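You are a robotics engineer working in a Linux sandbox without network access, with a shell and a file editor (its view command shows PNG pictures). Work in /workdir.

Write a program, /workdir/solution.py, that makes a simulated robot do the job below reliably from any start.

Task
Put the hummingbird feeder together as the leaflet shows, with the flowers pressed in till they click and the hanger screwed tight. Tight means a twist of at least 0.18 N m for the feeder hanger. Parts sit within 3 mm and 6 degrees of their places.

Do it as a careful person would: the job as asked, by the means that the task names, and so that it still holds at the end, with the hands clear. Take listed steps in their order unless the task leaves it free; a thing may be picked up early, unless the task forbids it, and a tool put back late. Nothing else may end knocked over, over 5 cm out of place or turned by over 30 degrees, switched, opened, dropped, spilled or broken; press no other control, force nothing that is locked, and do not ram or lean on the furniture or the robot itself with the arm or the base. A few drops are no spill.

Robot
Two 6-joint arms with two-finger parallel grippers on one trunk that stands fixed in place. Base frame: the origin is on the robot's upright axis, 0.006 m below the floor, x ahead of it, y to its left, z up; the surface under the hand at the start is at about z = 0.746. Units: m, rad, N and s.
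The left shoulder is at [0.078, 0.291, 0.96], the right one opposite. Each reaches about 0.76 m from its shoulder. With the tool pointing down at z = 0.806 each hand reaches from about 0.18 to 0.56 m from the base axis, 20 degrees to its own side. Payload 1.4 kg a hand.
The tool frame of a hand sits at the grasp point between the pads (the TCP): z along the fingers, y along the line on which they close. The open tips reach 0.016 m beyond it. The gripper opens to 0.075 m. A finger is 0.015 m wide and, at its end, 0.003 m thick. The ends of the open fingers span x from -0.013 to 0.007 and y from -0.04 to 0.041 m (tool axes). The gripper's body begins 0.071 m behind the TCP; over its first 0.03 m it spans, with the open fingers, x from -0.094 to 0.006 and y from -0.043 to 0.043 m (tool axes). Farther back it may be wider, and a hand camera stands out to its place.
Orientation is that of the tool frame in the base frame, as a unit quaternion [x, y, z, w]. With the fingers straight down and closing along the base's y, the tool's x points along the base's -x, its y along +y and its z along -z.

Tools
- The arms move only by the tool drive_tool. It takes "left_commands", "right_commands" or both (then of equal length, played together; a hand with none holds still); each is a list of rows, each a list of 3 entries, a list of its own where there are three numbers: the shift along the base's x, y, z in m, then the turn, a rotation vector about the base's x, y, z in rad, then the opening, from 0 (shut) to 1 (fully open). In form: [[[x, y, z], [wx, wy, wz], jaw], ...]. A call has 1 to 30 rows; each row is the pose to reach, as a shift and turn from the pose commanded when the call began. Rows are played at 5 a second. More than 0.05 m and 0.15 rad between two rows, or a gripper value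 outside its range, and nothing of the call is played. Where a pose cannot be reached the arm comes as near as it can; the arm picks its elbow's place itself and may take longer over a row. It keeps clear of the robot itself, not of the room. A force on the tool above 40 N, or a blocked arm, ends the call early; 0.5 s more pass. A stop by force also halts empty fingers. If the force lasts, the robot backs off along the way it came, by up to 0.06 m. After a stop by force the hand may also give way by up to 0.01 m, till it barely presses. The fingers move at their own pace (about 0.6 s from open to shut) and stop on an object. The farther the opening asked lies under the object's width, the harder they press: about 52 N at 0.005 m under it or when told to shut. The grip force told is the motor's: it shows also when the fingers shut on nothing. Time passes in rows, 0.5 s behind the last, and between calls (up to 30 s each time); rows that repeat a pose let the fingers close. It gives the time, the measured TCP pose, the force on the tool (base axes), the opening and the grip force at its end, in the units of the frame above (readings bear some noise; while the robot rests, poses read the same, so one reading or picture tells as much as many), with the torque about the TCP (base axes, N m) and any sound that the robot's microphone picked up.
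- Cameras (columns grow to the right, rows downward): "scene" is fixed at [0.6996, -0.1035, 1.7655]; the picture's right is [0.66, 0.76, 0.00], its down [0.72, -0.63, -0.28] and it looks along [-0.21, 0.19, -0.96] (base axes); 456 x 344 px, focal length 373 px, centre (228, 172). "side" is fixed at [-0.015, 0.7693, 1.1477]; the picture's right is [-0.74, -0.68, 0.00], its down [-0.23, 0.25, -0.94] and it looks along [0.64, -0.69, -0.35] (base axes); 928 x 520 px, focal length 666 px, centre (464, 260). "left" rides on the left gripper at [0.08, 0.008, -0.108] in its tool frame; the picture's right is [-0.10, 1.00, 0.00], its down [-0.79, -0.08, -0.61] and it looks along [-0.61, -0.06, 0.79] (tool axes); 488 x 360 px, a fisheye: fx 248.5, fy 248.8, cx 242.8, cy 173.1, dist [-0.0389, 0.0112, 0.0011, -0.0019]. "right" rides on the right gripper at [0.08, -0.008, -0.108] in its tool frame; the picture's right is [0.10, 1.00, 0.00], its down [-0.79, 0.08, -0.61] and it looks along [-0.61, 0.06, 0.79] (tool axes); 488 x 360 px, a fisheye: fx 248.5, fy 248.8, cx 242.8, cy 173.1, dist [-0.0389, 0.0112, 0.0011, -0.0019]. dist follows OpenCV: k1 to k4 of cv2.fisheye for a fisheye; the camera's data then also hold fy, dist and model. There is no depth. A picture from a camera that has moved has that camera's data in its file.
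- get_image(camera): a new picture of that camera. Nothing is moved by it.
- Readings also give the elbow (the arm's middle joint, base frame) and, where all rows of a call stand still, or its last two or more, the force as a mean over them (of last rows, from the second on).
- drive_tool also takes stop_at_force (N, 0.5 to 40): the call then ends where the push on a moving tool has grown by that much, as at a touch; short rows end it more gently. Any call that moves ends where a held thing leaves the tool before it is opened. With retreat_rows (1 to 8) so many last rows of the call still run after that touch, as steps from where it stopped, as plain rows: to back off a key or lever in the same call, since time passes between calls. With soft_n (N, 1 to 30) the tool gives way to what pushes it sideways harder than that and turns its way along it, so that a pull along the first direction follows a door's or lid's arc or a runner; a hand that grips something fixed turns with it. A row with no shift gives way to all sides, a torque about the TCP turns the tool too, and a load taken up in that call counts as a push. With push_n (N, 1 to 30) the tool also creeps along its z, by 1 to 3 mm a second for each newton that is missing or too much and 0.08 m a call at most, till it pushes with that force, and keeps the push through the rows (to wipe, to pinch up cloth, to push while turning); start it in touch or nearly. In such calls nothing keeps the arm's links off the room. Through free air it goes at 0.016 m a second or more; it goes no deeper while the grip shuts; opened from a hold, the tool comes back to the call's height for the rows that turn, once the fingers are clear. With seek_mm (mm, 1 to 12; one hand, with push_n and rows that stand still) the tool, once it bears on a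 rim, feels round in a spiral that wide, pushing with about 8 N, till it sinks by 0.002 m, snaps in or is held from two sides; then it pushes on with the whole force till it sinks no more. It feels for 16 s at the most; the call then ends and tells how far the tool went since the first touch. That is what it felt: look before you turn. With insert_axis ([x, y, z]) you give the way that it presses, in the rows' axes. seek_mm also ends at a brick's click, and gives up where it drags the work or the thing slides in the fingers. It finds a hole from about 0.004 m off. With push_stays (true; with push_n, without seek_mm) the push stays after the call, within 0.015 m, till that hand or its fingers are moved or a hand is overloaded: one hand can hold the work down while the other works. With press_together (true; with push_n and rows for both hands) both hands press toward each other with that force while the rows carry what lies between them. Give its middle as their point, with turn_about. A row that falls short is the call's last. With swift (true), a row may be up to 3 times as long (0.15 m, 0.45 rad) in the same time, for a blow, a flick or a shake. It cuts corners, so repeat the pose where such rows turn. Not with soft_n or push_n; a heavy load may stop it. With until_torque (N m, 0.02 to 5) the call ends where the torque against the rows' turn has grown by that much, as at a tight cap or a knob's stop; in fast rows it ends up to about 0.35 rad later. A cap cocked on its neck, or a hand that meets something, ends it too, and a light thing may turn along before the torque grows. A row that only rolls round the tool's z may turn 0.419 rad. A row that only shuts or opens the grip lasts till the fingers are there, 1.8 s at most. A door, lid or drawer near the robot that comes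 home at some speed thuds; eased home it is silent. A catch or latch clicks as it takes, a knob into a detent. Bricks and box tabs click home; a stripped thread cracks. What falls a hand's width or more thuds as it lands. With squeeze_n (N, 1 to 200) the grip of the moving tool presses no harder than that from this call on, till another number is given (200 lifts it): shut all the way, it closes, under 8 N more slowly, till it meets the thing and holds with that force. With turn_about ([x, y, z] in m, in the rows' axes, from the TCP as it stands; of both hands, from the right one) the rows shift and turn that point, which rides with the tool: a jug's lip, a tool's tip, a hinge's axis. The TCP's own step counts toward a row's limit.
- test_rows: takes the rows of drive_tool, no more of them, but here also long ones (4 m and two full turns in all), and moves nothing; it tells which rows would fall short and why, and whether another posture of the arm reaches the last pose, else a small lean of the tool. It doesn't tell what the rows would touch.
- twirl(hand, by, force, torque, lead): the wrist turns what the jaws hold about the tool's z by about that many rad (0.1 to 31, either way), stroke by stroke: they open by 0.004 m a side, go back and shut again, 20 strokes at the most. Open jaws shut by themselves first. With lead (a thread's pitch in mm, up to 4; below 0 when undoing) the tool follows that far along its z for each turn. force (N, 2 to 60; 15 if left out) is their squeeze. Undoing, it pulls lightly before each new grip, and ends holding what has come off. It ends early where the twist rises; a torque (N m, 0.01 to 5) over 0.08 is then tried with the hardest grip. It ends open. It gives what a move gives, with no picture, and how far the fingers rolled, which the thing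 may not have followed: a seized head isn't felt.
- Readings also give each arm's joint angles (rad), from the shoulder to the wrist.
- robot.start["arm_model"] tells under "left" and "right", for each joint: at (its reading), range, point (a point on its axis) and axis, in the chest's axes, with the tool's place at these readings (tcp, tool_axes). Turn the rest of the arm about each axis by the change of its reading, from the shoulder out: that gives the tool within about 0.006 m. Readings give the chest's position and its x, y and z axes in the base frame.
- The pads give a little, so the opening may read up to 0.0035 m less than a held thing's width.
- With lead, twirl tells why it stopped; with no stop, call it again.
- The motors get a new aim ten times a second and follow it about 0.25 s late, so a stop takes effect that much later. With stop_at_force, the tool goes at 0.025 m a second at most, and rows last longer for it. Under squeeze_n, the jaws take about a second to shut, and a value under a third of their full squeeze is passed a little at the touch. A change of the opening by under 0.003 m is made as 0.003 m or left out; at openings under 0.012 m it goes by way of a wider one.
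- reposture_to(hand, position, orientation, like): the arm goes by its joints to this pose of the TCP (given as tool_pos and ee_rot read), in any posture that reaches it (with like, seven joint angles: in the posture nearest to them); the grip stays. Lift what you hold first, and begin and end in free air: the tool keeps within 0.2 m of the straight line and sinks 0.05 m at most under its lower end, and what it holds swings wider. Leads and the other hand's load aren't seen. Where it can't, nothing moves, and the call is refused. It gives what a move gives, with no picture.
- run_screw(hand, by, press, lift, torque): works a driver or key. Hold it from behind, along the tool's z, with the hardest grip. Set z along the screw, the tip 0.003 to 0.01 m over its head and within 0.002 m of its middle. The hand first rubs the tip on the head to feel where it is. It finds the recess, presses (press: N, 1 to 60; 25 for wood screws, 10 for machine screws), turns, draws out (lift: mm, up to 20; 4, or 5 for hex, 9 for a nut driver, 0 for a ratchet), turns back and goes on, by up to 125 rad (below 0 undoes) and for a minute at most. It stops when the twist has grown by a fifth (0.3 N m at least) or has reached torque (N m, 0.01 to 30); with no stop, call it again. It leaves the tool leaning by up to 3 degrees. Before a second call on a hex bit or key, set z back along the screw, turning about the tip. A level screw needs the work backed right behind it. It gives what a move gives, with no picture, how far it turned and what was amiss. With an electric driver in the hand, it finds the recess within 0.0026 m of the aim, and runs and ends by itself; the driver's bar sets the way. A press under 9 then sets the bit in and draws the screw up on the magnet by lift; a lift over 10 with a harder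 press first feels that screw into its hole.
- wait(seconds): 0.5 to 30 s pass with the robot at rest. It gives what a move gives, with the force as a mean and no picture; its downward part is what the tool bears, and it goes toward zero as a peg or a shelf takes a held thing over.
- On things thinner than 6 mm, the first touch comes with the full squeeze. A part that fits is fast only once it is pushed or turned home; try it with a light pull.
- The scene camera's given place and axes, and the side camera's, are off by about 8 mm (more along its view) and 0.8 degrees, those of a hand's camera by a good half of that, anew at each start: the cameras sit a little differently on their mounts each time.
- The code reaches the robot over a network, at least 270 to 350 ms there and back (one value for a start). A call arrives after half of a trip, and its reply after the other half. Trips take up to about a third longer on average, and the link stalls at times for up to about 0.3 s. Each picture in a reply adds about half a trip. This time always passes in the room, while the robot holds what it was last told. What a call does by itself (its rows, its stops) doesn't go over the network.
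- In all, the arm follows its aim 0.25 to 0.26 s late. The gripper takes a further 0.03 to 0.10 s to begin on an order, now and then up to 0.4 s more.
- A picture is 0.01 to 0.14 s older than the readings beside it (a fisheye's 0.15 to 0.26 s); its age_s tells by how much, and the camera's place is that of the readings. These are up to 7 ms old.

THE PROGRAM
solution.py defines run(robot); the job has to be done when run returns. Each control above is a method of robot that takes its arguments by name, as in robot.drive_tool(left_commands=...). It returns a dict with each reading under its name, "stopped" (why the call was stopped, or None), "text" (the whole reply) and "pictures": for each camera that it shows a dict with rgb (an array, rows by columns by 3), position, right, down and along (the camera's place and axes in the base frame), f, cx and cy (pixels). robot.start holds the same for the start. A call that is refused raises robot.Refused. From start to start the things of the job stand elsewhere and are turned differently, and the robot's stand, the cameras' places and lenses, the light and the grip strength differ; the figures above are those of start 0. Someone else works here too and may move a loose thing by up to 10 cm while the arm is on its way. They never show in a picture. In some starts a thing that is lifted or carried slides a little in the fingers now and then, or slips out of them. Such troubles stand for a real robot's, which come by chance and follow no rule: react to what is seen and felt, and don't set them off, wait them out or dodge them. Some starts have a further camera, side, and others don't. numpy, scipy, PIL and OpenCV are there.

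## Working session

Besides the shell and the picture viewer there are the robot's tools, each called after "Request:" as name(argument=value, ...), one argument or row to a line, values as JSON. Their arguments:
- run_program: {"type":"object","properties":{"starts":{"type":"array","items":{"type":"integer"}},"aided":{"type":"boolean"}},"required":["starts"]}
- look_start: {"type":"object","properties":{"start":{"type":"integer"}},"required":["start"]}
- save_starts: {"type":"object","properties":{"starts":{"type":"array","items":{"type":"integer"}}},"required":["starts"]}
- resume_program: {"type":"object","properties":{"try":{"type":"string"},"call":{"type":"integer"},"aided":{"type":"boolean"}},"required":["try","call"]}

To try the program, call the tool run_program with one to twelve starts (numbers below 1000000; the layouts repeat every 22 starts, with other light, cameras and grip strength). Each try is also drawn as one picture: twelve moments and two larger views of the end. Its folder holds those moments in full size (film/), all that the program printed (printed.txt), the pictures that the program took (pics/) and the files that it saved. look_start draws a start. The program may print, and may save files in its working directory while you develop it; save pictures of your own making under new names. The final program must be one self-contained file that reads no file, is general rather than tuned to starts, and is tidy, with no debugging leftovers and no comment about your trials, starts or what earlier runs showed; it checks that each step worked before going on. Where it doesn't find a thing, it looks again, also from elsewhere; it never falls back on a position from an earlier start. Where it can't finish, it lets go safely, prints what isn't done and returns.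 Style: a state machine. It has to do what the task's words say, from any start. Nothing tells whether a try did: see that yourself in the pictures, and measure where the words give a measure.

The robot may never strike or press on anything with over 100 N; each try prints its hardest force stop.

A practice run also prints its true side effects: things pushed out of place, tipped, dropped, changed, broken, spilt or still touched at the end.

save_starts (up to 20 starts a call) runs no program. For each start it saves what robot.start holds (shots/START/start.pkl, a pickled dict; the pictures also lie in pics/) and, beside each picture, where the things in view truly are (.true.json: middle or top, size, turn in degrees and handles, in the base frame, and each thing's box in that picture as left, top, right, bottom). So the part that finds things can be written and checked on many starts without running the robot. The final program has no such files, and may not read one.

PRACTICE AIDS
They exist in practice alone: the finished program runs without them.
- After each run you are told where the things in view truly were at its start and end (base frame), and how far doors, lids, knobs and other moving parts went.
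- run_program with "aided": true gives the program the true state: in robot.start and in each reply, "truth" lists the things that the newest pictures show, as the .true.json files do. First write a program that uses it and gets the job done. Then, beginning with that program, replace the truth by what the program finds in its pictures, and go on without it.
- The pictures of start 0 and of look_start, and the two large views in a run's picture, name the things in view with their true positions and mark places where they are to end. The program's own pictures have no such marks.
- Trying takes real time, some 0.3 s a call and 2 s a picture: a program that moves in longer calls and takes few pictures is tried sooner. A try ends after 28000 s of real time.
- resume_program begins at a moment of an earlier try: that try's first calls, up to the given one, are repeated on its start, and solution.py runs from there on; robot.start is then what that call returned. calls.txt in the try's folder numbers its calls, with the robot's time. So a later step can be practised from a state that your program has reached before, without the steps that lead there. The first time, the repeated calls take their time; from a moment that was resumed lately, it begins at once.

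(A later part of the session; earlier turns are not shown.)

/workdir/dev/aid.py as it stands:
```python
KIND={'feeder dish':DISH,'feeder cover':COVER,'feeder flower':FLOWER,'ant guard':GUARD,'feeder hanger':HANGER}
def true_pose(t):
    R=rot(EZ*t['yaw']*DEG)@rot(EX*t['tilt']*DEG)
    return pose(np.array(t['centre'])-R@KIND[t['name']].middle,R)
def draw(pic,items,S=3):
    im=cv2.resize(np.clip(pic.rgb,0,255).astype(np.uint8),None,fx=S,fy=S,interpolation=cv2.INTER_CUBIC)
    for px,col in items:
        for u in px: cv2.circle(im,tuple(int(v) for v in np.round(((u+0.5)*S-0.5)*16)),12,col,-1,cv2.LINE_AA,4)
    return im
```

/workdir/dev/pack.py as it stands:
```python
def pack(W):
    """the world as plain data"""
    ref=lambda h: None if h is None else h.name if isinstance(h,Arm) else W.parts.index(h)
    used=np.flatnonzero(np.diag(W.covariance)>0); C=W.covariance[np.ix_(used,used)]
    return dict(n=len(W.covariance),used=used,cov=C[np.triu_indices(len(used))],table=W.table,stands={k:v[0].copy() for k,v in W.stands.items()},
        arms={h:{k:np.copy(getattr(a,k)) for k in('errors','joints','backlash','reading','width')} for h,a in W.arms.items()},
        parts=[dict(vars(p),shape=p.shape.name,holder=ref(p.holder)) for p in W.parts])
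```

View /workdir/runs/075_start7077/film.png

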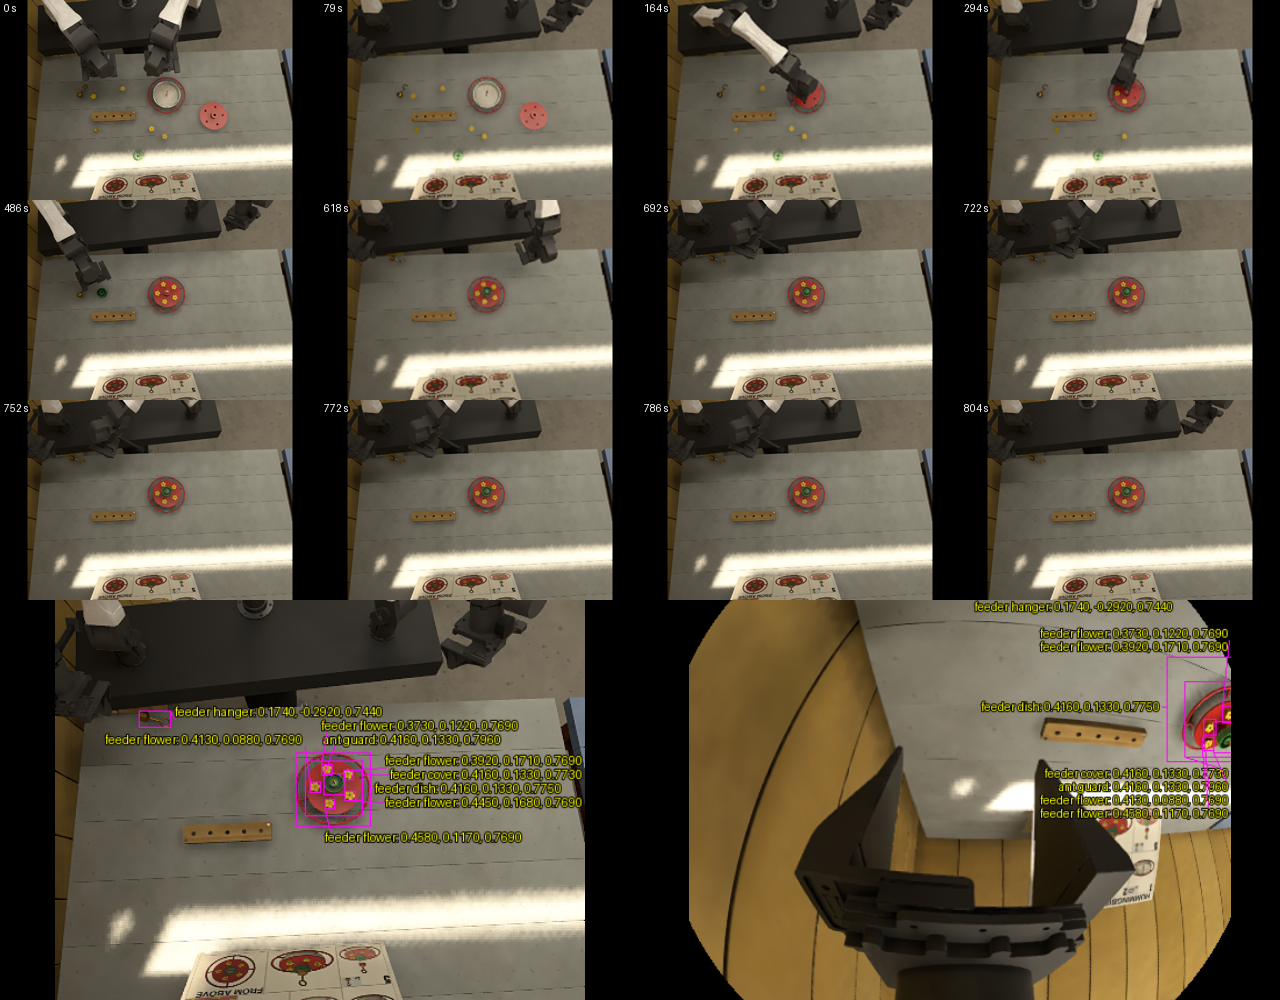

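```bash
cd /workdir && ls src dev && wc -l src/* && cat dev/mk.sh && cat runs/075_start7077/printed.txt | head -8 && tail -90 runs/075_start7077/calls.txt | cut -c1-200
```

```text
dev:
a.png
a1.png
a11.png
a16.png
a21.png
aid.py
b.png
blind.py
c.py
c_shapes_old.py
common.py
cover.png
crops.pkl
crops.py
dish.png
e.py
e1.py
e2.py
e3.py
e4.py
e5.py
ed.py
ends.py
fake.py
final_033.py
final_043.py
final_060.py
final_064.py
final_068.py
final_074.py
fing.py
flower.png
fr.py
fr2.py
ga.txt
gcrop.py
guard.png
hanger.png
holds.py
hyp.pkl
hyp.py
hyp2.py
id1.py
id1_1.pkl
id1_11.pkl
id1_16.pkl
id1_21.pkl
id2.py
id3.pkl
id3.py
id4.py
id5.py
id5_q.pkl
ins.py
lib.py
mk.sh
n0.txt
n1.txt
o.sh
o1.txt
o2.txt
pack.py
prof.py
racks.pkl
rec.py
replay.py
res.py
resid.py
resid_007_start16.pkl
resid_009_start21.pkl
resid_010_start1.pkl
resid_010_start16.pkl
resid_010_start21.pkl
shapes_p.py
show.py
slides.py
snap.py
sol009.py
sol011.py
src_033
src_040
src_042
src_043
src_053
src_055
src_058
src_060
src_064
src_068
src_074
src_ctx3
src_run12
t1.py
t10.py
t11.py
t12.py
t13.py
t14.py
t15.py
t16.py
t17.py
t18.py
t19.py
t1a.txt
t1b.txt
t2.py
t20.py
t21.py
t22.py
t23.py
t24.py
t25.py
t25.txt
t26.py
t27.py
t28.py
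t29.py
t3.py
t30.py
t31.py
t32.py
t33.py
t34.py
t35.py
t36.py
t37.py
t38.py
t4.py
t40.py
t41.py
t42.py
t43.py
t44.py
t45.py
t46.py
t47.py
t48.py
t49.py
t5.py
t50.pkl
t50.py
t51.py
t52.py
t53.py
t54.py
t55.py
t56.py
t57.py
t58.py
t59.py
t6.py
t60.py
t61.py
t62.py
t63.py
t64.py
t65.py
t66.py
t67.py
t68.py
t69.py
t7.py
t70.py
t71.py
t72.py
t73.py
t8.py
t9.py
t_world.py
tf.txt
th.txt
tl.py
trace.py
trk.py
tune.py
tw.pkl
tw.py
unused.py
v1.py
v2.py
v3.py
v4.py
v5.py
v6.py
v7.py
w7042.pkl
x.py
x1.py
x2.py
x3.py
x4.py
x5.py
x_base.py
x_far.py
x_fs.py
x_head.txt
x_lean.py
x_press.py
x_regrip.py
x_res.py
x_seek.py
x_self.py
x_short.py
xlib.py
yaw.py

src:
a_geometry.py
b_picture.py
c_shapes.py
d_fit.py
e_world.py
f_relief.py
f_scout.py
g_plan.py
h_rig.py
i_job.py
   183 src/a_geometry.py
   121 src/b_picture.py
   264 src/c_shapes.py
   120 src/d_fit.py
   487 src/e_world.py
    52 src/f_relief.py
   236 src/f_scout.py
   221 src/g_plan.py
   280 src/h_rig.py
   603 src/i_job.py
  2567 total
#!/bin/sh
cd /workdir
if [ -z "$1" ]; then cat src/*.py > solution.py; else cat src/*.py dev/aid.py dev/pack.py dev/rec.py $(for f in "$@"; do echo dev/$f; done) > solution.py; fi
python3 -m py_compile solution.py && rm -rf __pycache__
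set_down: stopped in row 16 (right hand): the held thing left the tool; the commanded pose is now the measured one
set_down: stopped in row 4 (right hand): the held thing left the tool; the commanded pose is now the measured one
approach: no way to take up the hanger
approach: no way to take up the hanger
approach: no way to take up the hanger
approach: no way to take up the hanger
approach: no way to take up the hanger
approach: no way to take up the hanger
339 681.8 s drive_tool
340 684.1 s drive_tool
341 690.4 s drive_tool
342 690.8 s get_image
343 691.5 s get_image
344 693.8 s drive_tool
345 694.9 s drive_tool
346 695.4 s get_image
347 697.7 s drive_tool
348 698.8 s drive_tool
349 700.6 s drive_tool
350 701.0 s get_image
351 701.7 s get_image
352 704.0 s drive_tool
353 705.2 s drive_tool
354 705.7 s get_image
355 708.0 s drive_tool
356 709.1 s drive_tool
357 710.8 s drive_tool
358 711.2 s get_image
359 711.9 s get_image
360 714.1 s drive_tool
361 715.2 s drive_tool
362 715.7 s get_image
363 717.9 s drive_tool
364 719.0 s drive_tool
365 720.6 s drive_tool
366 721.0 s get_image
367 721.8 s get_image
368 724.0 s drive_tool
369 725.1 s drive_tool
370 725.6 s get_image
371 728.0 s drive_tool
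372 729.0 s drive_tool
373 730.7 s drive_tool
374 731.0 s get_image
375 731.7 s get_image
376 734.0 s drive_tool
377 735.0 s drive_tool
378 735.5 s get_image
379 737.8 s drive_tool
380 738.9 s drive_tool
381 740.5 s drive_tool
382 741.0 s get_image
383 741.7 s get_image
384 743.9 s drive_tool
385 745.0 s drive_tool
386 745.5 s get_image
387 747.8 s drive_tool
388 748.8 s drive_tool
389 750.5 s drive_tool
390 750.8 s get_image
391 751.5 s get_image
392 753.9 s drive_tool
393 755.0 s drive_tool
394 755.5 s get_image
395 757.8 s drive_tool
396 758.9 s drive_tool
397 760.5 s drive_tool
398 761.0 s get_image
399 761.8 s get_image
400 764.0 s drive_tool
401 765.1 s drive_tool
402 765.6 s get_image
403 767.9 s drive_tool
404 769.0 s drive_tool
405 770.6 s drive_tool
406 771.0 s get_image
407 771.7 s get_image
408 774.0 s drive_tool
409 775.1 s drive_tool
410 775.6 s get_image
411 777.9 s drive_tool
412 779.0 s drive_tool
413 780.6 s drive_tool
414 781.0 s get_image
415 781.7 s get_image
416 784.0 s drive_tool
417 785.1 s drive_tool
418 785.6 s get_image
419 787.9 s drive_tool
420 788.9 s drive_tool
421 790.6 s drive_tool
422 791.0 s get_image
423 791.7 s get_image
424 794.1 s drive_tool
425 795.2 s drive_tool
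426 795.6 s get_image
427 797.4 s drive_tool
428 803.8 s drive_tool
```

```bash
cd /workdir && cat src/a_geometry.py src/g_plan.py
```

```text
"""Puts the hummingbird feeder together in the leaflet's order: dish, cover, five flowers, ant guard, hanger.

The parts are found by fitting their outlines to the pictures.  One filter (World) holds their poses together
with the errors of the arms and cameras, so that every picture refines both.  Job, at the end of this file, is
the state machine: each state does one step and checks it, and a setback leads to RECOVER.
"""
from collections import namedtuple
from copy import deepcopy
from enum import Enum
from functools import cached_property, lru_cache, partial
from itertools import islice, product

import cv2
import numpy as np
from scipy.spatial import ConvexHull
from scipy.spatial.transform import Rotation

# ---------------------------------------------------------------------------
# Poses (4 x 4 matrices, base frame unless the name says otherwise)
# ---------------------------------------------------------------------------
MM = 1e-3
DEG = np.pi / 180
EX, EY, EZ = np.eye(3)
HANDS = ("left", "right")
OTHER = {"left": "right", "right": "left"}
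norm = np.linalg.norm


def unit(v):
    v = np.asarray(v, float)
    return v / np.maximum(np.sqrt((v * v).sum(-1, keepdims=True)), 1e-12)


def cross(a, b):
    return a[..., [1, 2, 0]] * b[..., [2, 0, 1]] - a[..., [2, 0, 1]] * b[..., [1, 2, 0]]


def skew(v):
    return np.array([[0, -v[2], v[1]], [v[2], 0, -v[0]], [-v[1], v[0], 0]], float)


def rot(v):
    """Rotation matrix of a rotation vector."""
    angle = norm(v)
    if angle < 1e-12:
        return np.eye(3)
    k = skew(v) / angle
    return np.eye(3) + np.sin(angle) * k + (1 - np.cos(angle)) * k @ k


def rotvec(matrix):
    return Rotation.from_matrix(matrix[:3, :3]).as_rotvec()


def pose(position=(0, 0, 0), axes=None):
    out = np.eye(4)
    out[:3, 3] = position
    if axes is not None:
        out[:3, :3] = axes
    return out


def inv(t):
    return pose(-t[:3, :3].T @ t[:3, 3], t[:3, :3].T)


def apply(t, points):
    return np.asarray(points, float) @ t[:3, :3].T + t[:3, 3]


def moved(t, step):
    """The pose shifted by step[:3] and, if given, turned about its origin by step[3:]."""
    step = np.asarray(step, float)
    return pose(t[:3, 3] + step[:3], rot(step[3:]) @ t[:3, :3] if len(step) > 3 else t[:3, :3])


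def step_to(a, b):
    """The step for which moved(a, step) is b."""
    return np.r_[b[:3, 3] - a[:3, 3], rotvec(b[:3, :3] @ a[:3, :3].T)]


def turned(t, turn, centre):
    """The pose turned about a point."""
    r = rot(turn)
    return pose(centre - r @ centre, r) @ t


def turn_onto(a, b):
    """Shortest rotation vector that takes direction a to direction b."""
    a, b = unit(a), unit(b)
    axis = cross(a, b)
    if norm(axis) < 1e-9 and a @ b < 0:
        return np.pi * unit(cross(a, EX if abs(a[0]) < 0.9 else EY))
    return unit(axis) * np.arctan2(norm(axis), a @ b)


def angle_between(a, b):
    return norm(turn_onto(a, b))


def tilt_of(t):
    return np.arccos(np.clip(t[2, 2], -1, 1))


def wrap(angle, period=2 * np.pi):
    return (angle + period / 2) % period - period / 2


@lru_cache(maxsize=4096)
def tool_axes(yaw, pitch, roll=0.0):
    """Fingers down, tipped forward by pitch (the camera goes under), heading along yaw."""
    return rot(EZ * yaw) @ rot(-EY * pitch) @ np.diag([-1.0, 1.0, -1.0]) @ rot(EZ * roll)


# ---------------------------------------------------------------------------
# Arm kinematics
# ---------------------------------------------------------------------------
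class Kinematics:
    """Forward and closed-form inverse kinematics of one arm."""

    USED = [0, 1, 3, 4, 5, 6]
    ZERO = np.array([0, 0, np.pi / 2, 0, np.pi / 2, 0])    # upper arm up, the rest straight ahead

    def __init__(self, start, hand):
        model = start["arm_model"][hand]
        chest = np.array(start["chest position"], float)
        self.range = np.array(model["range"])[self.USED]
        self.zero = np.array(model["at"])[self.USED]
        self.points = np.array(model["point"])[self.USED] + chest
        self.axes = unit(np.array(model["axis"])[self.USED])
        axes = Rotation.from_matrix(np.array(model["tool_axes"]).T).as_matrix()
        self.tool = pose(np.array(model["tcp"]) + chest, axes)
        tool, points, axes = self.chain(self.ZERO)
        self.zero, self.points, self.axes = self.ZERO, points, np.round(axes)
        self.tool = pose(tool[:3, 3], np.round(tool[:3, :3]))
        self.base = points[0]
        self.wrist = apply(inv(self.tool), [points[4, 0], points[3, 1], points[3, 2]])

    def chain(self, q):
        """The tool's pose, and a point on and the direction of each joint's axis."""
        r, t = np.eye(3), np.zeros(3)
        points, axes = np.empty((6, 3)), np.empty((6, 3))
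        for i in range(6):
            points[i], axes[i] = r @ self.points[i] + t, r @ self.axes[i]
            r = r @ rot(self.axes[i] * (q[i] - self.zero[i]))
            t = points[i] - r @ self.points[i]
        return pose(t, r) @ self.tool, points, axes

    def jacobian(self, q):
        tool, points, axes = self.chain(q)
        return np.vstack([cross(axes, tool[:3, 3] - points).T, axes.T])

    def solve(self, tools, offsets=0.0):
        """Joint angles for (..., 4, 4) tool poses, and the least room (rad) to any limit."""
        p = self.points
        x, z = tools[..., :3, 0], tools[..., :3, 2]
        wrist = tools[..., :3, 3] + tools[..., :3, :3] @ self.wrist - [p[0, 0], p[0, 1], p[1, 2]]
        yaw = np.arctan2(wrist[..., 1], wrist[..., 0])
        ahead = np.stack([np.cos(yaw), np.sin(yaw), 0 * yaw], -1)
        aside = np.stack([-np.sin(yaw), np.cos(yaw), 0 * yaw], -1)
        pitch = np.arctan2(-z[..., 2], (z * ahead).sum(-1))
        swing = np.arcsin(np.clip((z * aside).sum(-1), -1, 1))
        under = -ahead * np.sin(pitch)[..., None] - EZ * np.cos(pitch)[..., None]
        roll = np.arctan2((cross(under, x) * z).sum(-1), (under * x).sum(-1))
        link = p[4, 0] - p[3, 0]
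        r = np.hypot(wrist[..., 0], wrist[..., 1]) - (p[1, 0] - p[0, 0]) - link * np.cos(pitch)
        h = wrist[..., 2] + link * np.sin(pitch)
        upper, fore, span = norm(p[2] - p[1]), norm(p[3] - p[2]), np.hypot(r, h)
        bend = np.arccos(np.clip((span**2 - upper**2 - fore**2) / (2 * upper * fore), -1, 1))
        lean = np.arctan2(r, h) - np.arctan2(fore * np.sin(bend), upper + fore * np.cos(bend))
        elbow = bend - np.arctan2(p[3, 0] - p[2, 0], p[3, 2] - p[2, 2])
        q = np.stack([yaw, lean, elbow, pitch - lean - elbow, swing, roll], -1)
        q = q * self.axes.sum(1) + self.ZERO - offsets
        room = np.minimum(q - self.range[:, 0], self.range[:, 1] - q).min(-1)
        return q, np.minimum(room, bend - 0.2 - 10 * np.maximum(span - upper - fore, 0))

    def bearing(self, point):
        return np.arctan2(point[1] - self.base[1], point[0] - self.base[0])

    def distance(self, point):
        return norm(np.asarray(point)[..., :2] - self.base[:2], axis=-1)


# ---------------------------------------------------------------------------
# Planning grasps and regrasps
#
# In a proper grasp the fingers close on a level line across a part's axis.  Pitch and tilt
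# are angles about that line, so the grasp keeps their difference, its lean.
# ---------------------------------------------------------------------------
# Where a part is held: how high on its axis, how wide it is there, and that point's tool x and z.
Grip = namedtuple("Grip", "height width ahead depth")


def grips_in_mm(table):
    return {shape: Grip(*np.multiply(grip, MM)) for shape, grip in table.items()}


GRIPS = grips_in_mm({DISH: (66, 10, 0, 9), COVER: (24, 31, 0, 7), FLOWER: (22.5, 24, 1, 10.5),
                     GUARD: (12, 48, 0, 10), HANGER: (11.5, 28, 0, 8)})
FOOT_GRIPS = grips_in_mm({FLOWER: (12.3, 24, -4, 6.5), GUARD: (4, 48, -2, 7)})        # from the underside
STUD_GRIP = Grip(77.5 * MM, 5 * MM, 2 * MM, 11.5 * MM)
RAKE_GRIP = Grip(0, 0, 2 * MM, 9.5 * MM)
# Tilts (degrees) at which a part may be let go over the table, and the tilts it then settles at.
RELEASES = {DISH: {0: 0}, COVER: {0: 0}, FLOWER: {0: 0, 75: 75, 90: 75, 100: 75},
            GUARD: {0: 0, 10: 0, 25: 0, 90: 90, 100: 90}, HANGER: {0: 0, 15: 0, 20: 0, 25: 0, 100: 100}}
YAWS = np.arange(-180, 180, 15) * DEG
PITCHES = np.arange(-40, 61, 5) * DEG
REGRASP_COST = 3.0
HOVER = 0.05


class Hold(namedtuple("Hold", "point yaw pitch tilt grip roll cost arm gap", defaults=(0.0, 0.0, None, 0.0))):
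    """A way to hold a part: the point between the fingers, the tool's angles and the part's tilt."""

    @property
    def tool(self):
        axes = tool_axes(self.yaw, self.pitch, self.roll)
        return pose(self.point - axes @ [self.grip.ahead, 0, self.grip.depth], axes)

    @property
    def opening(self):
        return self.grip.width + self.gap

    @property
    def grasp(self):
        return self.arm, round((self.pitch - self.tilt) / (5 * DEG)) % 72

    def dearer(self, cost):
        return self._replace(cost=self.cost + cost)


def tilt_along(at, yaw):
    """A part's tilt, positive where its foot points along the yaw."""
    return np.arctan2(-at[0, 2] * np.cos(yaw) - at[1, 2] * np.sin(yaw), at[2, 2])


def over(value, limit, scale):
    return (np.maximum(value - limit, 0) / scale)**2


class Planner:
    """Finds the cheapest chain of grasps that brings one part to where it is wanted."""

    def __init__(self, world, part):
        self.world, self.part, self.shape = world, part, part.shape
        self.tight, self.roomy = Relief(world, 2.5 * MM, part), Relief(world, 8 * MM, part)
        rod_covered = self.shape is DISH and any(guard.holder for guard in world.all(GUARD))
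        self.grip = STUD_GRIP if rod_covered else GRIPS[self.shape]
        self.next = {}           # grasp -> (cost to the end, hold in which it is let go, whether that is the goal)

    def hold(self, at, yaw, pitch):
        tilt = tilt_along(at, yaw)
        from_foot = self.shape in FOOT_GRIPS and abs(wrap(pitch - tilt)) > 100 * DEG
        grip = FOOT_GRIPS[self.shape] if from_foot else self.grip
        return Hold(at[:3, 3] + at[:3, 2] * grip.height, yaw, pitch, tilt, grip)

    def holds(self, at, yaws=YAWS, pitches=PITCHES):
        """The ways in which the arms can hold the part at this pose."""
        return self.rate([self.hold(at, yaw, pitch) for yaw in yaws for pitch in pitches])

    def rate(self, holds):
        """Keeps the holds that are within reach and clear, each with its arm, finger gap and cost."""
        tools = np.reshape([hold.tool for hold in holds], (-1, 4, 4))
        rooms, elbows = {}, {}
        for arm in self.world.arms.values():
            joints, room = arm.posture(np.array([tools, pose(EZ * HOVER) @ tools]))
            rooms[arm], elbows[arm] = np.minimum(room[0], room[1] + 0.04), joints[..., 2].min(0)
        some = np.flatnonzero(np.maximum(*rooms.values()) > 0.01)
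        crowding, gaps = np.full(len(holds), np.inf), np.zeros(len(holds))
        for cost, relief, gap in ((0, self.roomy, 20 * MM), (1, self.tight, 16 * MM), (2.5, self.tight, 9 * MM)):
            clear = relief.clearance(tools[some], gripper_at(GRIPS[self.shape].width + gap).points) > 1.5 * MM
            crowding[some[clear]], gaps[some[clear]], some = cost, gap, some[~clear]
        rated = []
        for arm, room in rooms.items():
            for i in np.flatnonzero((room > 0.01) & (crowding < np.inf)):
                hold, bearing = holds[i], arm.kinematics.bearing(holds[i].point)
                if arm.keeps_apart(tools[i]):
                    eyes = apply(tools[i], arm.mount[:3, 3]) + np.outer([0, HOVER], EZ)
                    blind = PLATFORM.hides(hold.point, eyes, 4 * MM).any()
                    cost = (crowding[i] + 4 * blind + 0.1 / (room[i] + 0.04) + 0.25 * wrap(hold.yaw - bearing)**2
                            + ((hold.pitch - 8 * DEG) / (45 * DEG))**4
                            + over(0.9, elbows[arm][i], 0.25) + over(0.62, elbows[arm][i], 0.08)
                            + 1.5 * sum(norm((tools[i] - tool) * [1, 1, 1, 10]) < 0.5 for tool in self.part.failures))
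                    rated.append(hold._replace(arm=arm, gap=gaps[i]).dearer(cost))
        return rated

    @cached_property
    def spots(self):
        """Some free places on the table, each the roomiest of its neighbourhood, and their costs."""
        places = self.world.table_places()
        room = self.tight.room(places)
        worth = (np.minimum(room, self.shape.extent + 0.07) - 0.2 * np.abs(self.world.reach(places) - 0.35)
                 - 0.06 * norm(places - self.world.middle(self.world.one(DISH))[:2], axis=1))
        worth[room < self.shape.radius + (0.06 if self.shape is HANGER else 0.02)] = -1
        spots = []
        while len(spots) < 10 and worth.max() > -1:
            spots.append(places[worth.argmax()])
            worth[norm(places - spots[-1], axis=1) < 0.09] = -1
        return [(spot, self.cost_to(spot)) for spot in spots]

    def cost_to(self, places):
        """For carrying the part there; near the bench's edges it may roll off, should it fall."""
        way = norm(places - self.world.middle(self.part)[:2], axis=-1)
        return way / 0.6 + sum(0.3 * ~self.world.on_bench(places, inset) for inset in (0.15, 0.2, 0.25))

    def offer(self, hold, cost, final):
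        if cost < self.next.get(hold.grasp, (np.inf,))[0]:
            self.next[hold.grasp] = cost, hold, final

    def cost_from(self, hold):
        return hold.cost + self.next.get(hold.grasp, (np.inf,))[0]

    def add_goals(self, holds):
        for hold in holds:
            self.offer(hold, hold.cost, True)

    def add_regrasps(self):
        """Adds the ways that put the part down on the table and take it up again."""
        releases = {sign * a: sign * b for a, b in RELEASES[self.shape].items() for sign in (1, -1)}
        stops = []
        for tilt, rest in releases.items():
            at = self.shape.resting((0, 0), self.world.table + 3 * MM * (tilt != rest), tilt * DEG, -np.pi / 2)
            holds = [self.hold(at, 0, pitch) for pitch in PITCHES]
            for hold in self.rate([hold._replace(point=np.array([*spot, hold.point[2]]), yaw=yaw, cost=cost)
                                   for spot, cost in self.spots for yaw in YAWS for hold in holds]):
                heading = round(hold.yaw / DEG + 180 * (rest < 0)) % 360 if rest else None
                stops.append((hold, (*hold.point[:2], heading), abs(tilt - rest)))
        for _ in range(3):
            onward = {}
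            for hold, place, fall in stops:
                if not fall:
                    onward[place] = min(onward.get(place, np.inf), self.cost_from(hold))
            for hold, place, fall in stops:
                self.offer(hold, hold.cost + REGRASP_COST + (fall / 15)**2 + onward.get(place, np.inf), False)

    def best_pick(self):
        """The best proper grasp of the part where it lies, or None."""
        at = self.world.pose(self.part)
        heading = np.arctan2(at[1, 2], at[0, 2])
        holds = self.holds(at, YAWS if abs(at[2, 2]) > 0.98 else [heading, heading + np.pi])
        if min(map(self.cost_from, holds), default=0) > REGRASP_COST + 2:
            self.add_regrasps()
        return min((hold for hold in holds if self.cost_from(hold) < np.inf), key=self.cost_from, default=None)

    def best_release(self, held):
        """For a part in the hand: the hold in which to let it go, or None, and whether that is the goal."""
        if self.cost_from(held._replace(cost=0)) > REGRASP_COST + 2:
            self.add_regrasps()
        return self.next.get(held.grasp, (0, None, False))[1:]

    def pinches(self):
        """All the ways to get the part between the fingers, proper or not, the cheapest first."""
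        world, at, grip = self.world, self.world.pose(self.part), GRIPS[self.shape]
        grip = grip._replace(height={FLOWER: 15 * MM, GUARD: 8 * MM, HANGER: 9 * MM}.get(self.shape, grip.height))
        centre = apply(at, EZ * grip.height)
        bearing = min(world.arms.values(), key=lambda arm: arm.kinematics.distance(centre)).kinematics.bearing(centre)
        rolls = {FLOWER: (0, 20, 28, 36, 44), GUARD: (0, 8, 15)}.get(self.shape, (0,))
        angles = {*product(range(-180, 180, 15), range(-40, 60, 10), [0]),
                  *product((0, -8, 8, -20, 20), [20, 35, 45, *range(50, 70, 2)], {*rolls, *np.negative(rolls)})}
        holds = self.rate([
            Hold(centre + EZ * rise * MM, bearing + swing * DEG, pitch * DEG, 0,
                 grip._replace(depth=grip.depth + short * MM), roll * DEG, rise / 4 + short / 2 + (roll / 40)**2)
            for (swing, pitch, roll), rise, short in product(angles, (0, 2, 4), (0, 3))])
        for hold in sorted(holds, key=lambda hold: hold.cost):
            fingers = apply(inv(at) @ hold.tool, gripper_at(hold.opening - 4 * MM).points)
            if all(hull.distance(fingers).min() > 0 for hull in self.shape.screens):
                yield hold

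    def best_drop(self, pick, height, within):
        """The hold that sets a part down on a free place as it was picked, held so high over the table."""
        kinematics, places = pick.arm.kinematics, self.world.table_places()[::3]
        reach = kinematics.distance(places)
        room = np.minimum(self.tight.room(places) - self.shape.extent * (2 if self.shape is HANGER else 1), 0.07)
        cost = over(reach, 0.4, 0.1) + over(0.3, reach, 0.05) - room / 0.02 + 3 * self.cost_to(places)
        drops = self.rate([
            pick._replace(point=np.r_[places[i], self.world.table + height], cost=cost[i],
                          yaw=kinematics.bearing(places[i]) + swing * DEG)
            for i in sorted(np.flatnonzero((room > 0.01) & (reach < within)), key=cost.item)[:400]
            for swing in (0, -40, 40)])
        return min((drop for drop in drops if drop.arm is pick.arm), key=lambda hold: hold.cost, default=None)

    def best_haul(self):
        """For a part beyond a proper grasp: a pinch with which it can be brought to a better place."""
        at = self.world.pose(self.part)
        foot = apply(at, self.shape.points)[:, 2].min()
        for pick in islice(self.pinches(), 10):
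            if self.best_drop(pick, pick.point[2] - foot, max(self.world.reach(pick.point) - 0.05, 0.45)):
                return pick
        return None

    def best_rake(self):
        """For a part at the very end of the reach: the fingertips laid flat over its top, to draw it nearer."""
        points = apply(self.world.pose(self.part), self.shape.points)
        top = points[points[:, 2] > points[:, 2].max() - 2 * MM].mean(0) + EZ * 4 * MM
        if self.world.reach(top) < 0.64:
            return None
        bearings = [arm.kinematics.bearing(top) for arm in self.world.arms.values()]
        ways = product(bearings, range(58, 76, 2), (-1, 1), (0, 12), (0, 3, 6, 9))
        holds = self.rate([
            Hold(top - short * MM * rot(EZ * bearing)[:, 0], bearing - side * swing * DEG, pitch * DEG, 0, RAKE_GRIP,
                 side * 75 * DEG, 8 + swing / 12 + 2 * short) for bearing, pitch, side, swing, short in ways])
        return min(holds, key=lambda hold: hold.cost, default=None)
```

```bash
cd /workdir && sed -n 1,330p src/i_job.py
```

```text
# ---------------------------------------------------------------------------
# The state machine
# ---------------------------------------------------------------------------
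class State(Enum):
    SURVEY = "survey"            # find the large things and calibrate the arms on them
    SEARCH = "search"            # inspect unexplained colour; sweep the table for what is missing
    CHOOSE = "choose"            # take the leaflet's next step
    APPROACH = "approach"        # plan a grasp and look at the part from just above it
    RAKE = "rake"                # draw a part nearer that is too far away to grasp
    GRASP = "grasp"
    CARRY = "carry"              # to the feeder, or to a free spot for a better grasp
    SET_DOWN = "set_down"
    INSERT = "insert"            # over the rod, into a port or onto the stud
    PRESS = "press"              # push the flower in the fingers down till it clicks
    RELEASE = "release"
    VERIFY = "verify"            # see that the part sits in its place
    REGRIP = "regrip"            # take hold of a flower that stands in its port and has not clicked
    SCREW = "screw"              # the hanger, by one stroke
    CHECK = "check"              # look the finished feeder over
    RECOVER = "recover"
    GIVE_UP = "give_up"
    DONE = "done"


# Heights (mm) over its seat: where a part's foot meets a rim on its way down, and where that way ends.
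DESCENTS = {COVER: (58, 46, -1), FLOWER: (10.7, 4), GUARD: (27, 15, -1), HANGER: (11, 4)}
# Places that together cover the table: arm, bearing (degrees, outward) and distance.
SWEEP = [(hand, *place) for hand in HANDS for place in
         ((-35, 0.3), (-35, 0.55), (-10, 0.62), (-5, 0.42), (15, 0.6), (10, 0.22), (35, 0.45), (70, 0.32))]
PROUD = 3.5 * MM                 # a flower or the hanger stands so high over its seat before it is driven home
PUSHES = (7, 11, 15, 21, 28)     # N, on a flower
TIGHT = 0.25                     # N m, with a margin over the 0.18 that is asked
HARDEST = 33                     # N, the hardest push
MAX_PRESSES, MAX_SETBACKS, MAX_STEPS = 3, 25, 500


class Job(Rig):
    """Each state is a method that does one step, checks it and returns the next state."""

    def __init__(self, robot):
        super().__init__(robot)
        self.arms = list(self.world.arms.values())
        self.arm, self.part = self.arms[0], None         # the arm at work, and the part that it works on
        self.pick = self.goal = None                     # the holds in which that is taken and let go
        self.planned, self.proper = None, True           # the pose that the pick is for; False: a mere pinch
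        self.dish_place = None                           # where the dish is being moved to
        self.clues, self.inspected, self.swept = [], [], 0
        self.screwed, self.twists = 0.0, [0.0]           # how far the hanger has turned, and against what
        self.clicks = 0                                  # how many flowers have clicked in
        self.setbacks, self.unsure = 0, False            # after a setback the feeder's place is in doubt

    def run(self):
        state = State.SURVEY
        for _ in range(MAX_STEPS):
            if state is State.DONE:
                return
            try:
                state = getattr(self, state.value)()
            except Exception as setback:         # an unforeseen fault is met like any other setback
                print(f"{state.value}: {setback}")
                self.setbacks, self.unsure = self.setbacks + 1, True
                state = State.RECOVER if self.setbacks < MAX_SETBACKS + 3 * self.holding else State.GIVE_UP
        self.give_up()

    @property
    def dish(self):
        return self.world.one(DISH)

    @property
    def holding(self):
        return self.part in self.world.parts and self.part.holder is self.arm

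    def jostled(self, shift, turn):
        """Allows for the feeder having slid (mm) and turned (degrees) under a touch."""
        self.world.loosen(self.dish, spread_of([shift, shift, 0], [0, 0, turn]))
        for cover in (part for part in self.world.all(COVER) if part.holder is self.dish):
            self.world.loosen(cover, spread_of([0.2, 0.2, 0], [0, 0, turn]))

    # -- finding the parts ---------------------------------------------------
    def survey(self):
        world = self.world
        for camera in ("scene", *HANDS):
            if not world.all(RACK):
                self.scout(camera)
        for arm in sorted(self.arms, key=lambda arm: -arm.side * arm.tool[1, 3]):
            self.park(arm)
        self.clues = self.scout("scene").clues()
        for arm in self.arms:
            marks = [world.middle(part) for part in world.parts if part.shape in (DISH, COVER, RACK)]
            marks = sorted(marks, key=arm.kinematics.distance) or [np.array([0.45, 0.15 * arm.side, world.table])]
            for opening in (45 * MM, FULL_OPENING):
                self.open(arm, opening)
                world.see_fingers(self.picture(arm.name))
            for mark, distance, swing in zip((marks[:2] * 3), (0.32, 0.26, 0.22), (0, -0.3, 0.4)):
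                scout = self.view(mark, [arm], distance, swing * arm.side)
                if scout:
                    world.see_fingers(scout.picture)
        return State.SEARCH

    def fresh(self, clues, inspected):
        """The clues that have not been inspected and that no known part accounts for."""
        small = [part for part in self.world.parts if part.shape.extent < 0.05]
        return [clue for clue in clues if all(norm((clue - place)[:2]) > 0.02 for place in inspected)
                and all(norm((clue - self.world.middle(part))[:2]) > part.shape.extent + 6 * MM for part in small)]

    def inspect(self, clue):
        """Looks at a clue, and from other sides too while it stays hidden or unexplained."""
        self.inspected.append(clue)
        for scout in filter(None, (self.view(clue, self.arms, 0.19, swing) for swing in (0, 0.9, -0.9))):
            hidden = [clue] if self.world.screen(scout.picture, [])(clue[None])[0] else []
            if all(norm((other - clue)[:2]) > 0.05 for other in self.fresh(scout.clues() + hidden, [])):
                break

    def search(self):
        world = self.world
        self.clues = sorted(self.fresh(self.clues, self.inspected), key=lambda clue: norm(clue - self.arm.tool[:3, 3]))
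        if self.clues and world.missing():
            self.inspect(self.clues[0])
            return State.SEARCH
        stuck = any(all(part.done for part in world.all(shape)) for shape in [RACK, DISH] + world.unfinished()[:1])
        if self.swept < len(SWEEP) * (2 if stuck else bool(world.missing() and self.part is None)):
            if self.swept % 8 == 0:
                for arm in self.arms:
                    self.park(arm)
                self.clues, self.inspected = self.scout("scene").clues(), []
            hand, bearing, distance = SWEEP[self.swept % len(SWEEP)]
            arm, self.swept = world.arms[hand], self.swept + 1
            place = arm.kinematics.base + distance * rot(EZ * bearing * DEG * arm.side)[:, 0]
            scout = self.view(np.r_[place[:2], world.table], [arm], 0.28)
            self.clues += scout.clues() if scout else []
            world.fallen.update(shape for shape in world.missing() if shape in SEATS)
            return State.SEARCH
        if stuck:
            return State.GIVE_UP
        self.swept = 0
        return State.CHOOSE

    # -- choosing what to do -------------------------------------------------
    def choose(self):
        world = self.world
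        if not world.unfinished():
            return State.CHECK
        scout = self.scout("scene")
        self.clues = self.fresh(scout.clues(), self.inspected)
        if self.unsure and not scout.support(self.dish):
            self.view(world.middle(self.dish), self.arms, 0.3)
        self.unsure = False
        parts = [part for part in world.all(world.unfinished()[0]) if not part.done]
        if self.clues or not parts:
            return State.SEARCH
        self.part = min(parts, key=lambda part: (
            part.holder is None, len(part.failures) // 3, world.rests(part),
            world.reach(world.middle(part)) + 0.1 * tilt_of(world.pose(part))))
        movable = (self.part.holder or world.rests(self.part)) and not any(part.holder for part in world.all(HANGER))
        self.dish_place = self.better_dish_place() if movable and len(self.dish.failures) < 4 else None
        if self.dish_place is not None:
            self.part = self.dish
        return State.VERIFY if self.part.holder else State.APPROACH

    def better_dish_place(self):
        """A free place where the feeder is much easier to work on, or None."""
        world, relief = self.world, Relief(self.world, 1.5 * MM, self.dish)
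        places = np.vstack([world.middle(self.dish)[:2], world.table_places()])
        room, reach = relief.room(places), world.reach(places)
        cost = over(reach, 0.39, 0.03) + over(0.31, reach, 0.03) + over(0.15, room, 0.035)
        cost += sum(over(0.27, (at[:2] - places) @ way[:2], 0.03) for at, way in world.walls())
        cost += over(0.155, places[:, 0] - PLATFORM.corners[:, 0].max(), 0.022)
        cost += over(norm(places - places[0], axis=1), 0.1, 0.3)
        cost[1:][room[1:] < 0.11] = np.inf
        cost[0] += 50 * (not world.rests(self.dish))
        for part in (part for part in world.parts if part.shape in SEATS and not part.done):
            ways = [over(arm.kinematics.distance(places), 0.42, 0.12) for arm in self.arms
                    if arm.kinematics.distance(world.middle(part)) < 0.62]
            cost += np.min([np.full(len(places), 2.0)] + ways, 0)
            near = norm(places - world.middle(part)[:2], axis=1) < DISH.radius + part.shape.extent + 0.06
            cost += 4 * max(len(part.failures) - 1, 0) * near
        return places[cost.argmin()] if cost.min() < cost[0] - (3 if COVER in world.unfinished() else 6) else None

    def planner(self):
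        """A planner for the part that knows the holds in which it can reach its goal."""
        world, shape = self.world, self.part.shape
        planner = Planner(world, self.part)
        if shape is DISH:
            planner.add_goals(planner.holds(DISH.resting(self.dish_place, world.table, 0)))
            return planner
        for holder, point in world.seats(shape):
            at = pose(apply(world.pose(holder), point) + EZ * PROUD)
            if shape is HANGER:          # upright, with room for a half turn clockwise
                for arm in self.arms:
                    yaws = arm.kinematics.bearing(at[:3, 3]) + np.array([90, 45, 0, -45, -90]) * DEG
                    holds = [hold for hold in planner.holds(at, yaws, [0.0]) if hold.arm is arm]
                    planner.add_goals([holds[0].dearer(holds[2].cost)] if len(holds) == len(yaws) else [])
            else:                        # tipped forward, so that the camera sees under the part
                holds = planner.holds(at, pitches=np.arange(0, 46, 5) * DEG)
                solids, gap = world.solids([self.part]), apply(at, circle(7, DESCENTS[shape][0] + 3, 8))
                for hold in holds:
                    blind = hidden_by(solids, (hold.tool @ hold.arm.mount)[:3, 3], gap).any()
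                    room = PLATFORM.distance(apply(hold.tool, gripper_at(FULL_OPENING).points[::3])).min()
                    cramped = shape is FLOWER and room < 0.04        # for pressing it
                    cost = ((hold.pitch - 20 * DEG) / (18 * DEG))**2 + 3 * blind + 2 * cramped
                    planner.add_goals([hold.dearer(cost)])
        return planner

    # -- moving a part -------------------------------------------------------
    def approach(self):
        world, part, planner = self.world, self.part, self.planner()
        self.pick, self.proper = planner.best_pick(), True
        if part is not self.dish and (self.pick is None or self.pick.cost > 5):
            for rough in filter(None, (planner.best_haul(), planner.best_rake())):
                if self.pick is None or rough.cost < self.pick.cost - 1:
                    self.pick, self.proper = rough, False
        if self.pick is None:
            raise Setback(f"no way to take up the {part.shape.name}")
        self.arm, self.planned = self.pick.arm, world.pose(part)
        self.servos[self.arm].opening = min(self.pick.opening + 14 * MM, FULL_OPENING)
        self.travel(self.arm, moved(self.pick.tool, EZ * HOVER))
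        scout = self.scout(self.arm.name)
        if part in world.parts and scout.hides(part):
            raise Setback(f"the {part.shape.name} cannot be seen from here")
        if part not in world.parts or not scout.support(part):
            self.lose(part)
            raise Setback(f"the {part.shape.name} is not where it was")
        change = step_to(self.planned, world.pose(part))
        if (norm(change[:3]) > 6 * MM or angle_between(self.planned[:3, 2], world.pose(part)[:3, 2]) > 10 * DEG
                or not self.clear(self.grasp_pose(), self.pick.opening)):
            return State.APPROACH
        return State.RAKE if self.pick.grip is RAKE_GRIP else State.GRASP

    def clear(self, tool, opening):
        return Relief(self.world, 0, self.part).clearance(tool[None], gripper_at(opening).points)[0] > 0

    def lose(self, part):
        """Forgets a part's place, and has the search begin there."""
        self.clues, self.inspected = [np.r_[self.world.middle(part)[:2], self.world.table + 0.015]], []
        self.world.fallen.add(part.shape)
        if part.shape is not DISH:
            self.world.remove(part)

    def grasp_pose(self, back=0.0):
        """The planned grasp, carried over to where the part is now seen, and drawn up in the fingers' plane."""
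        now, lever = self.world.pose(self.part), EZ * self.pick.grip.height
        turn = turn_onto(self.planned[:3, 2], now[:3, 2])[2] if abs(now[2, 2]) < 0.7 and self.proper else 0.0
        tool = self.pick._replace(point=self.pick.point + apply(now, lever) - apply(self.planned, lever),
                                  yaw=self.pick.yaw + turn).tool
        return moved(tool, back * unit(EZ - tool[2, 1] * tool[:3, 1]))

    def rake(self):
        world, part, arm = self.world, self.part, self.arm
        self.servos[arm].opening = 0.0
        for height in (18 * MM, 9 * MM):
            self.settle(arm, moved(self.grasp_pose(), EZ * height), 2 * MM, 3)
            self.look(arm, part)
        tool, reach = self.grasp_pose(), world.reach(world.middle(part))
        way = -0.05 * rot(EZ * self.pick.yaw)[:, 0]
        self.glide(arm, tool, 0.003, free=False)
        self.bear_down(arm, 1.2)
        self.glide(arm, moved(tool, way), 0.005, push=1.2, free=False)
        self.bear_down(arm, 0)
        self.rise(arm, HOVER)
        world.put_down(part, moved(world.pose(part), way), 8)
        if not self.scout(arm.name).support(part) or world.reach(world.middle(part)) > reach - 0.01:
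            raise Setback(f"the {part.shape.name} has not slid along with the fingertips")
        return State.CHOOSE

    def grasp(self):
        part, arm = self.part, self.arm
        self.servos[arm].opening = self.pick.opening
        stops = ((40, 3), (24, 1.5), (12, 1.5), (0, 1.5)) if self.pick.roll else ((16, 2.5), (0, 1.2))
        for back, tolerance in np.multiply(stops, MM):
            for _ in range(3):
                self.settle(arm, self.grasp_pose(back), tolerance, 4)
                seen = self.look(arm, part)[part].support > (0.4 if back else 0.25)
                miss = step_to(arm.tool, self.grasp_pose(back))[:3]
                if not seen or norm(miss) < 2 * tolerance:
                    break
            if not seen or norm(miss) > 3 * tolerance:
                raise Setback(f"the {part.shape.name} is not between the fingers")
        self.shut(arm)
        if not self.grips(part.shape):
            raise Setback(f"the fingers missed the {part.shape.name}")
        self.take(part)
        self.rise(arm, 0.03)
        self.draw_out(arm)
        self.look(arm, part)
        self.goal = None
        return State.CARRY if self.proper else State.SET_DOWN

    def grips(self, shape):
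        """Whether the fingers' opening fits this shape."""
        return 0.35 * GRIPS[shape].width < self.arm.width < GRIPS[shape].width + (3 if self.proper else 8) * MM

    def take(self, part):
        """The shut fingers have centred the part between them."""
        self.world.attach(part, self.arm)
        self.world.loosen(part, spread_of([0.8, 1.5, 0.8], [1.5, 1.5, 1.5], self.arm.tool[:3, :3]))
        if part.shape is FLOWER:
            part.spin_known = False
            self.world.loosen(part, spread_of([0] * 3, [2, 2, 10], self.world.pose(part)[:3, :3]))

    def carry(self):
        local = self.part.local
        slid = wrap(np.arctan2(-local[0, 2], -local[2, 2]) - self.pick.pitch + self.pick.tilt)
        held = self.pick._replace(pitch=self.pick.pitch + slid * (abs(slid) > 6 * DEG))
        self.goal, final = self.planner().best_release(held)
        if self.goal is None:
            raise Setback(f"no place for the {self.part.shape.name} as it is held")
        return State.INSERT if final and self.part is not self.dish else State.SET_DOWN

    def plumb(self, hold):
        """The pose of the part in the hand when it has the hold's tilt and place."""
        at = hold.tool @ self.part.local
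        at = pose(axes=rot(turn_onto(at[:3, 2], -tool_axes(hold.yaw, hold.tilt)[:, 2])) @ at[:3, :3])
        return moved(at, hold.point - at[:3, 2] * hold.grip.height)

    def watch(self):
        """Scouts from over the goal; the part in the hand may have slid on the way."""
        world, part, arm = self.world, self.part, self.arm
        world.loosen(part, spread_of([0.7, 0.3, 0.7], [1, 3, 1], arm.tool[:3, :3]))
        scout = self.scout(arm.name)
        if not scout.support(part):
            scout.fits.update(self.look(arm, part))
        if not self.grips(part.shape):
            raise Setback(f"the {part.shape.name} has left the fingers")
        return scout

    def set_down(self):
        world, part, arm = self.world, self.part, self.arm

        def lowest(at):              # of the load, and of the fingers once they have opened
            return apply(at, np.vstack([self.load_points(arm), gripper_at(self.pick.opening).points]))[:, 2].min()
```

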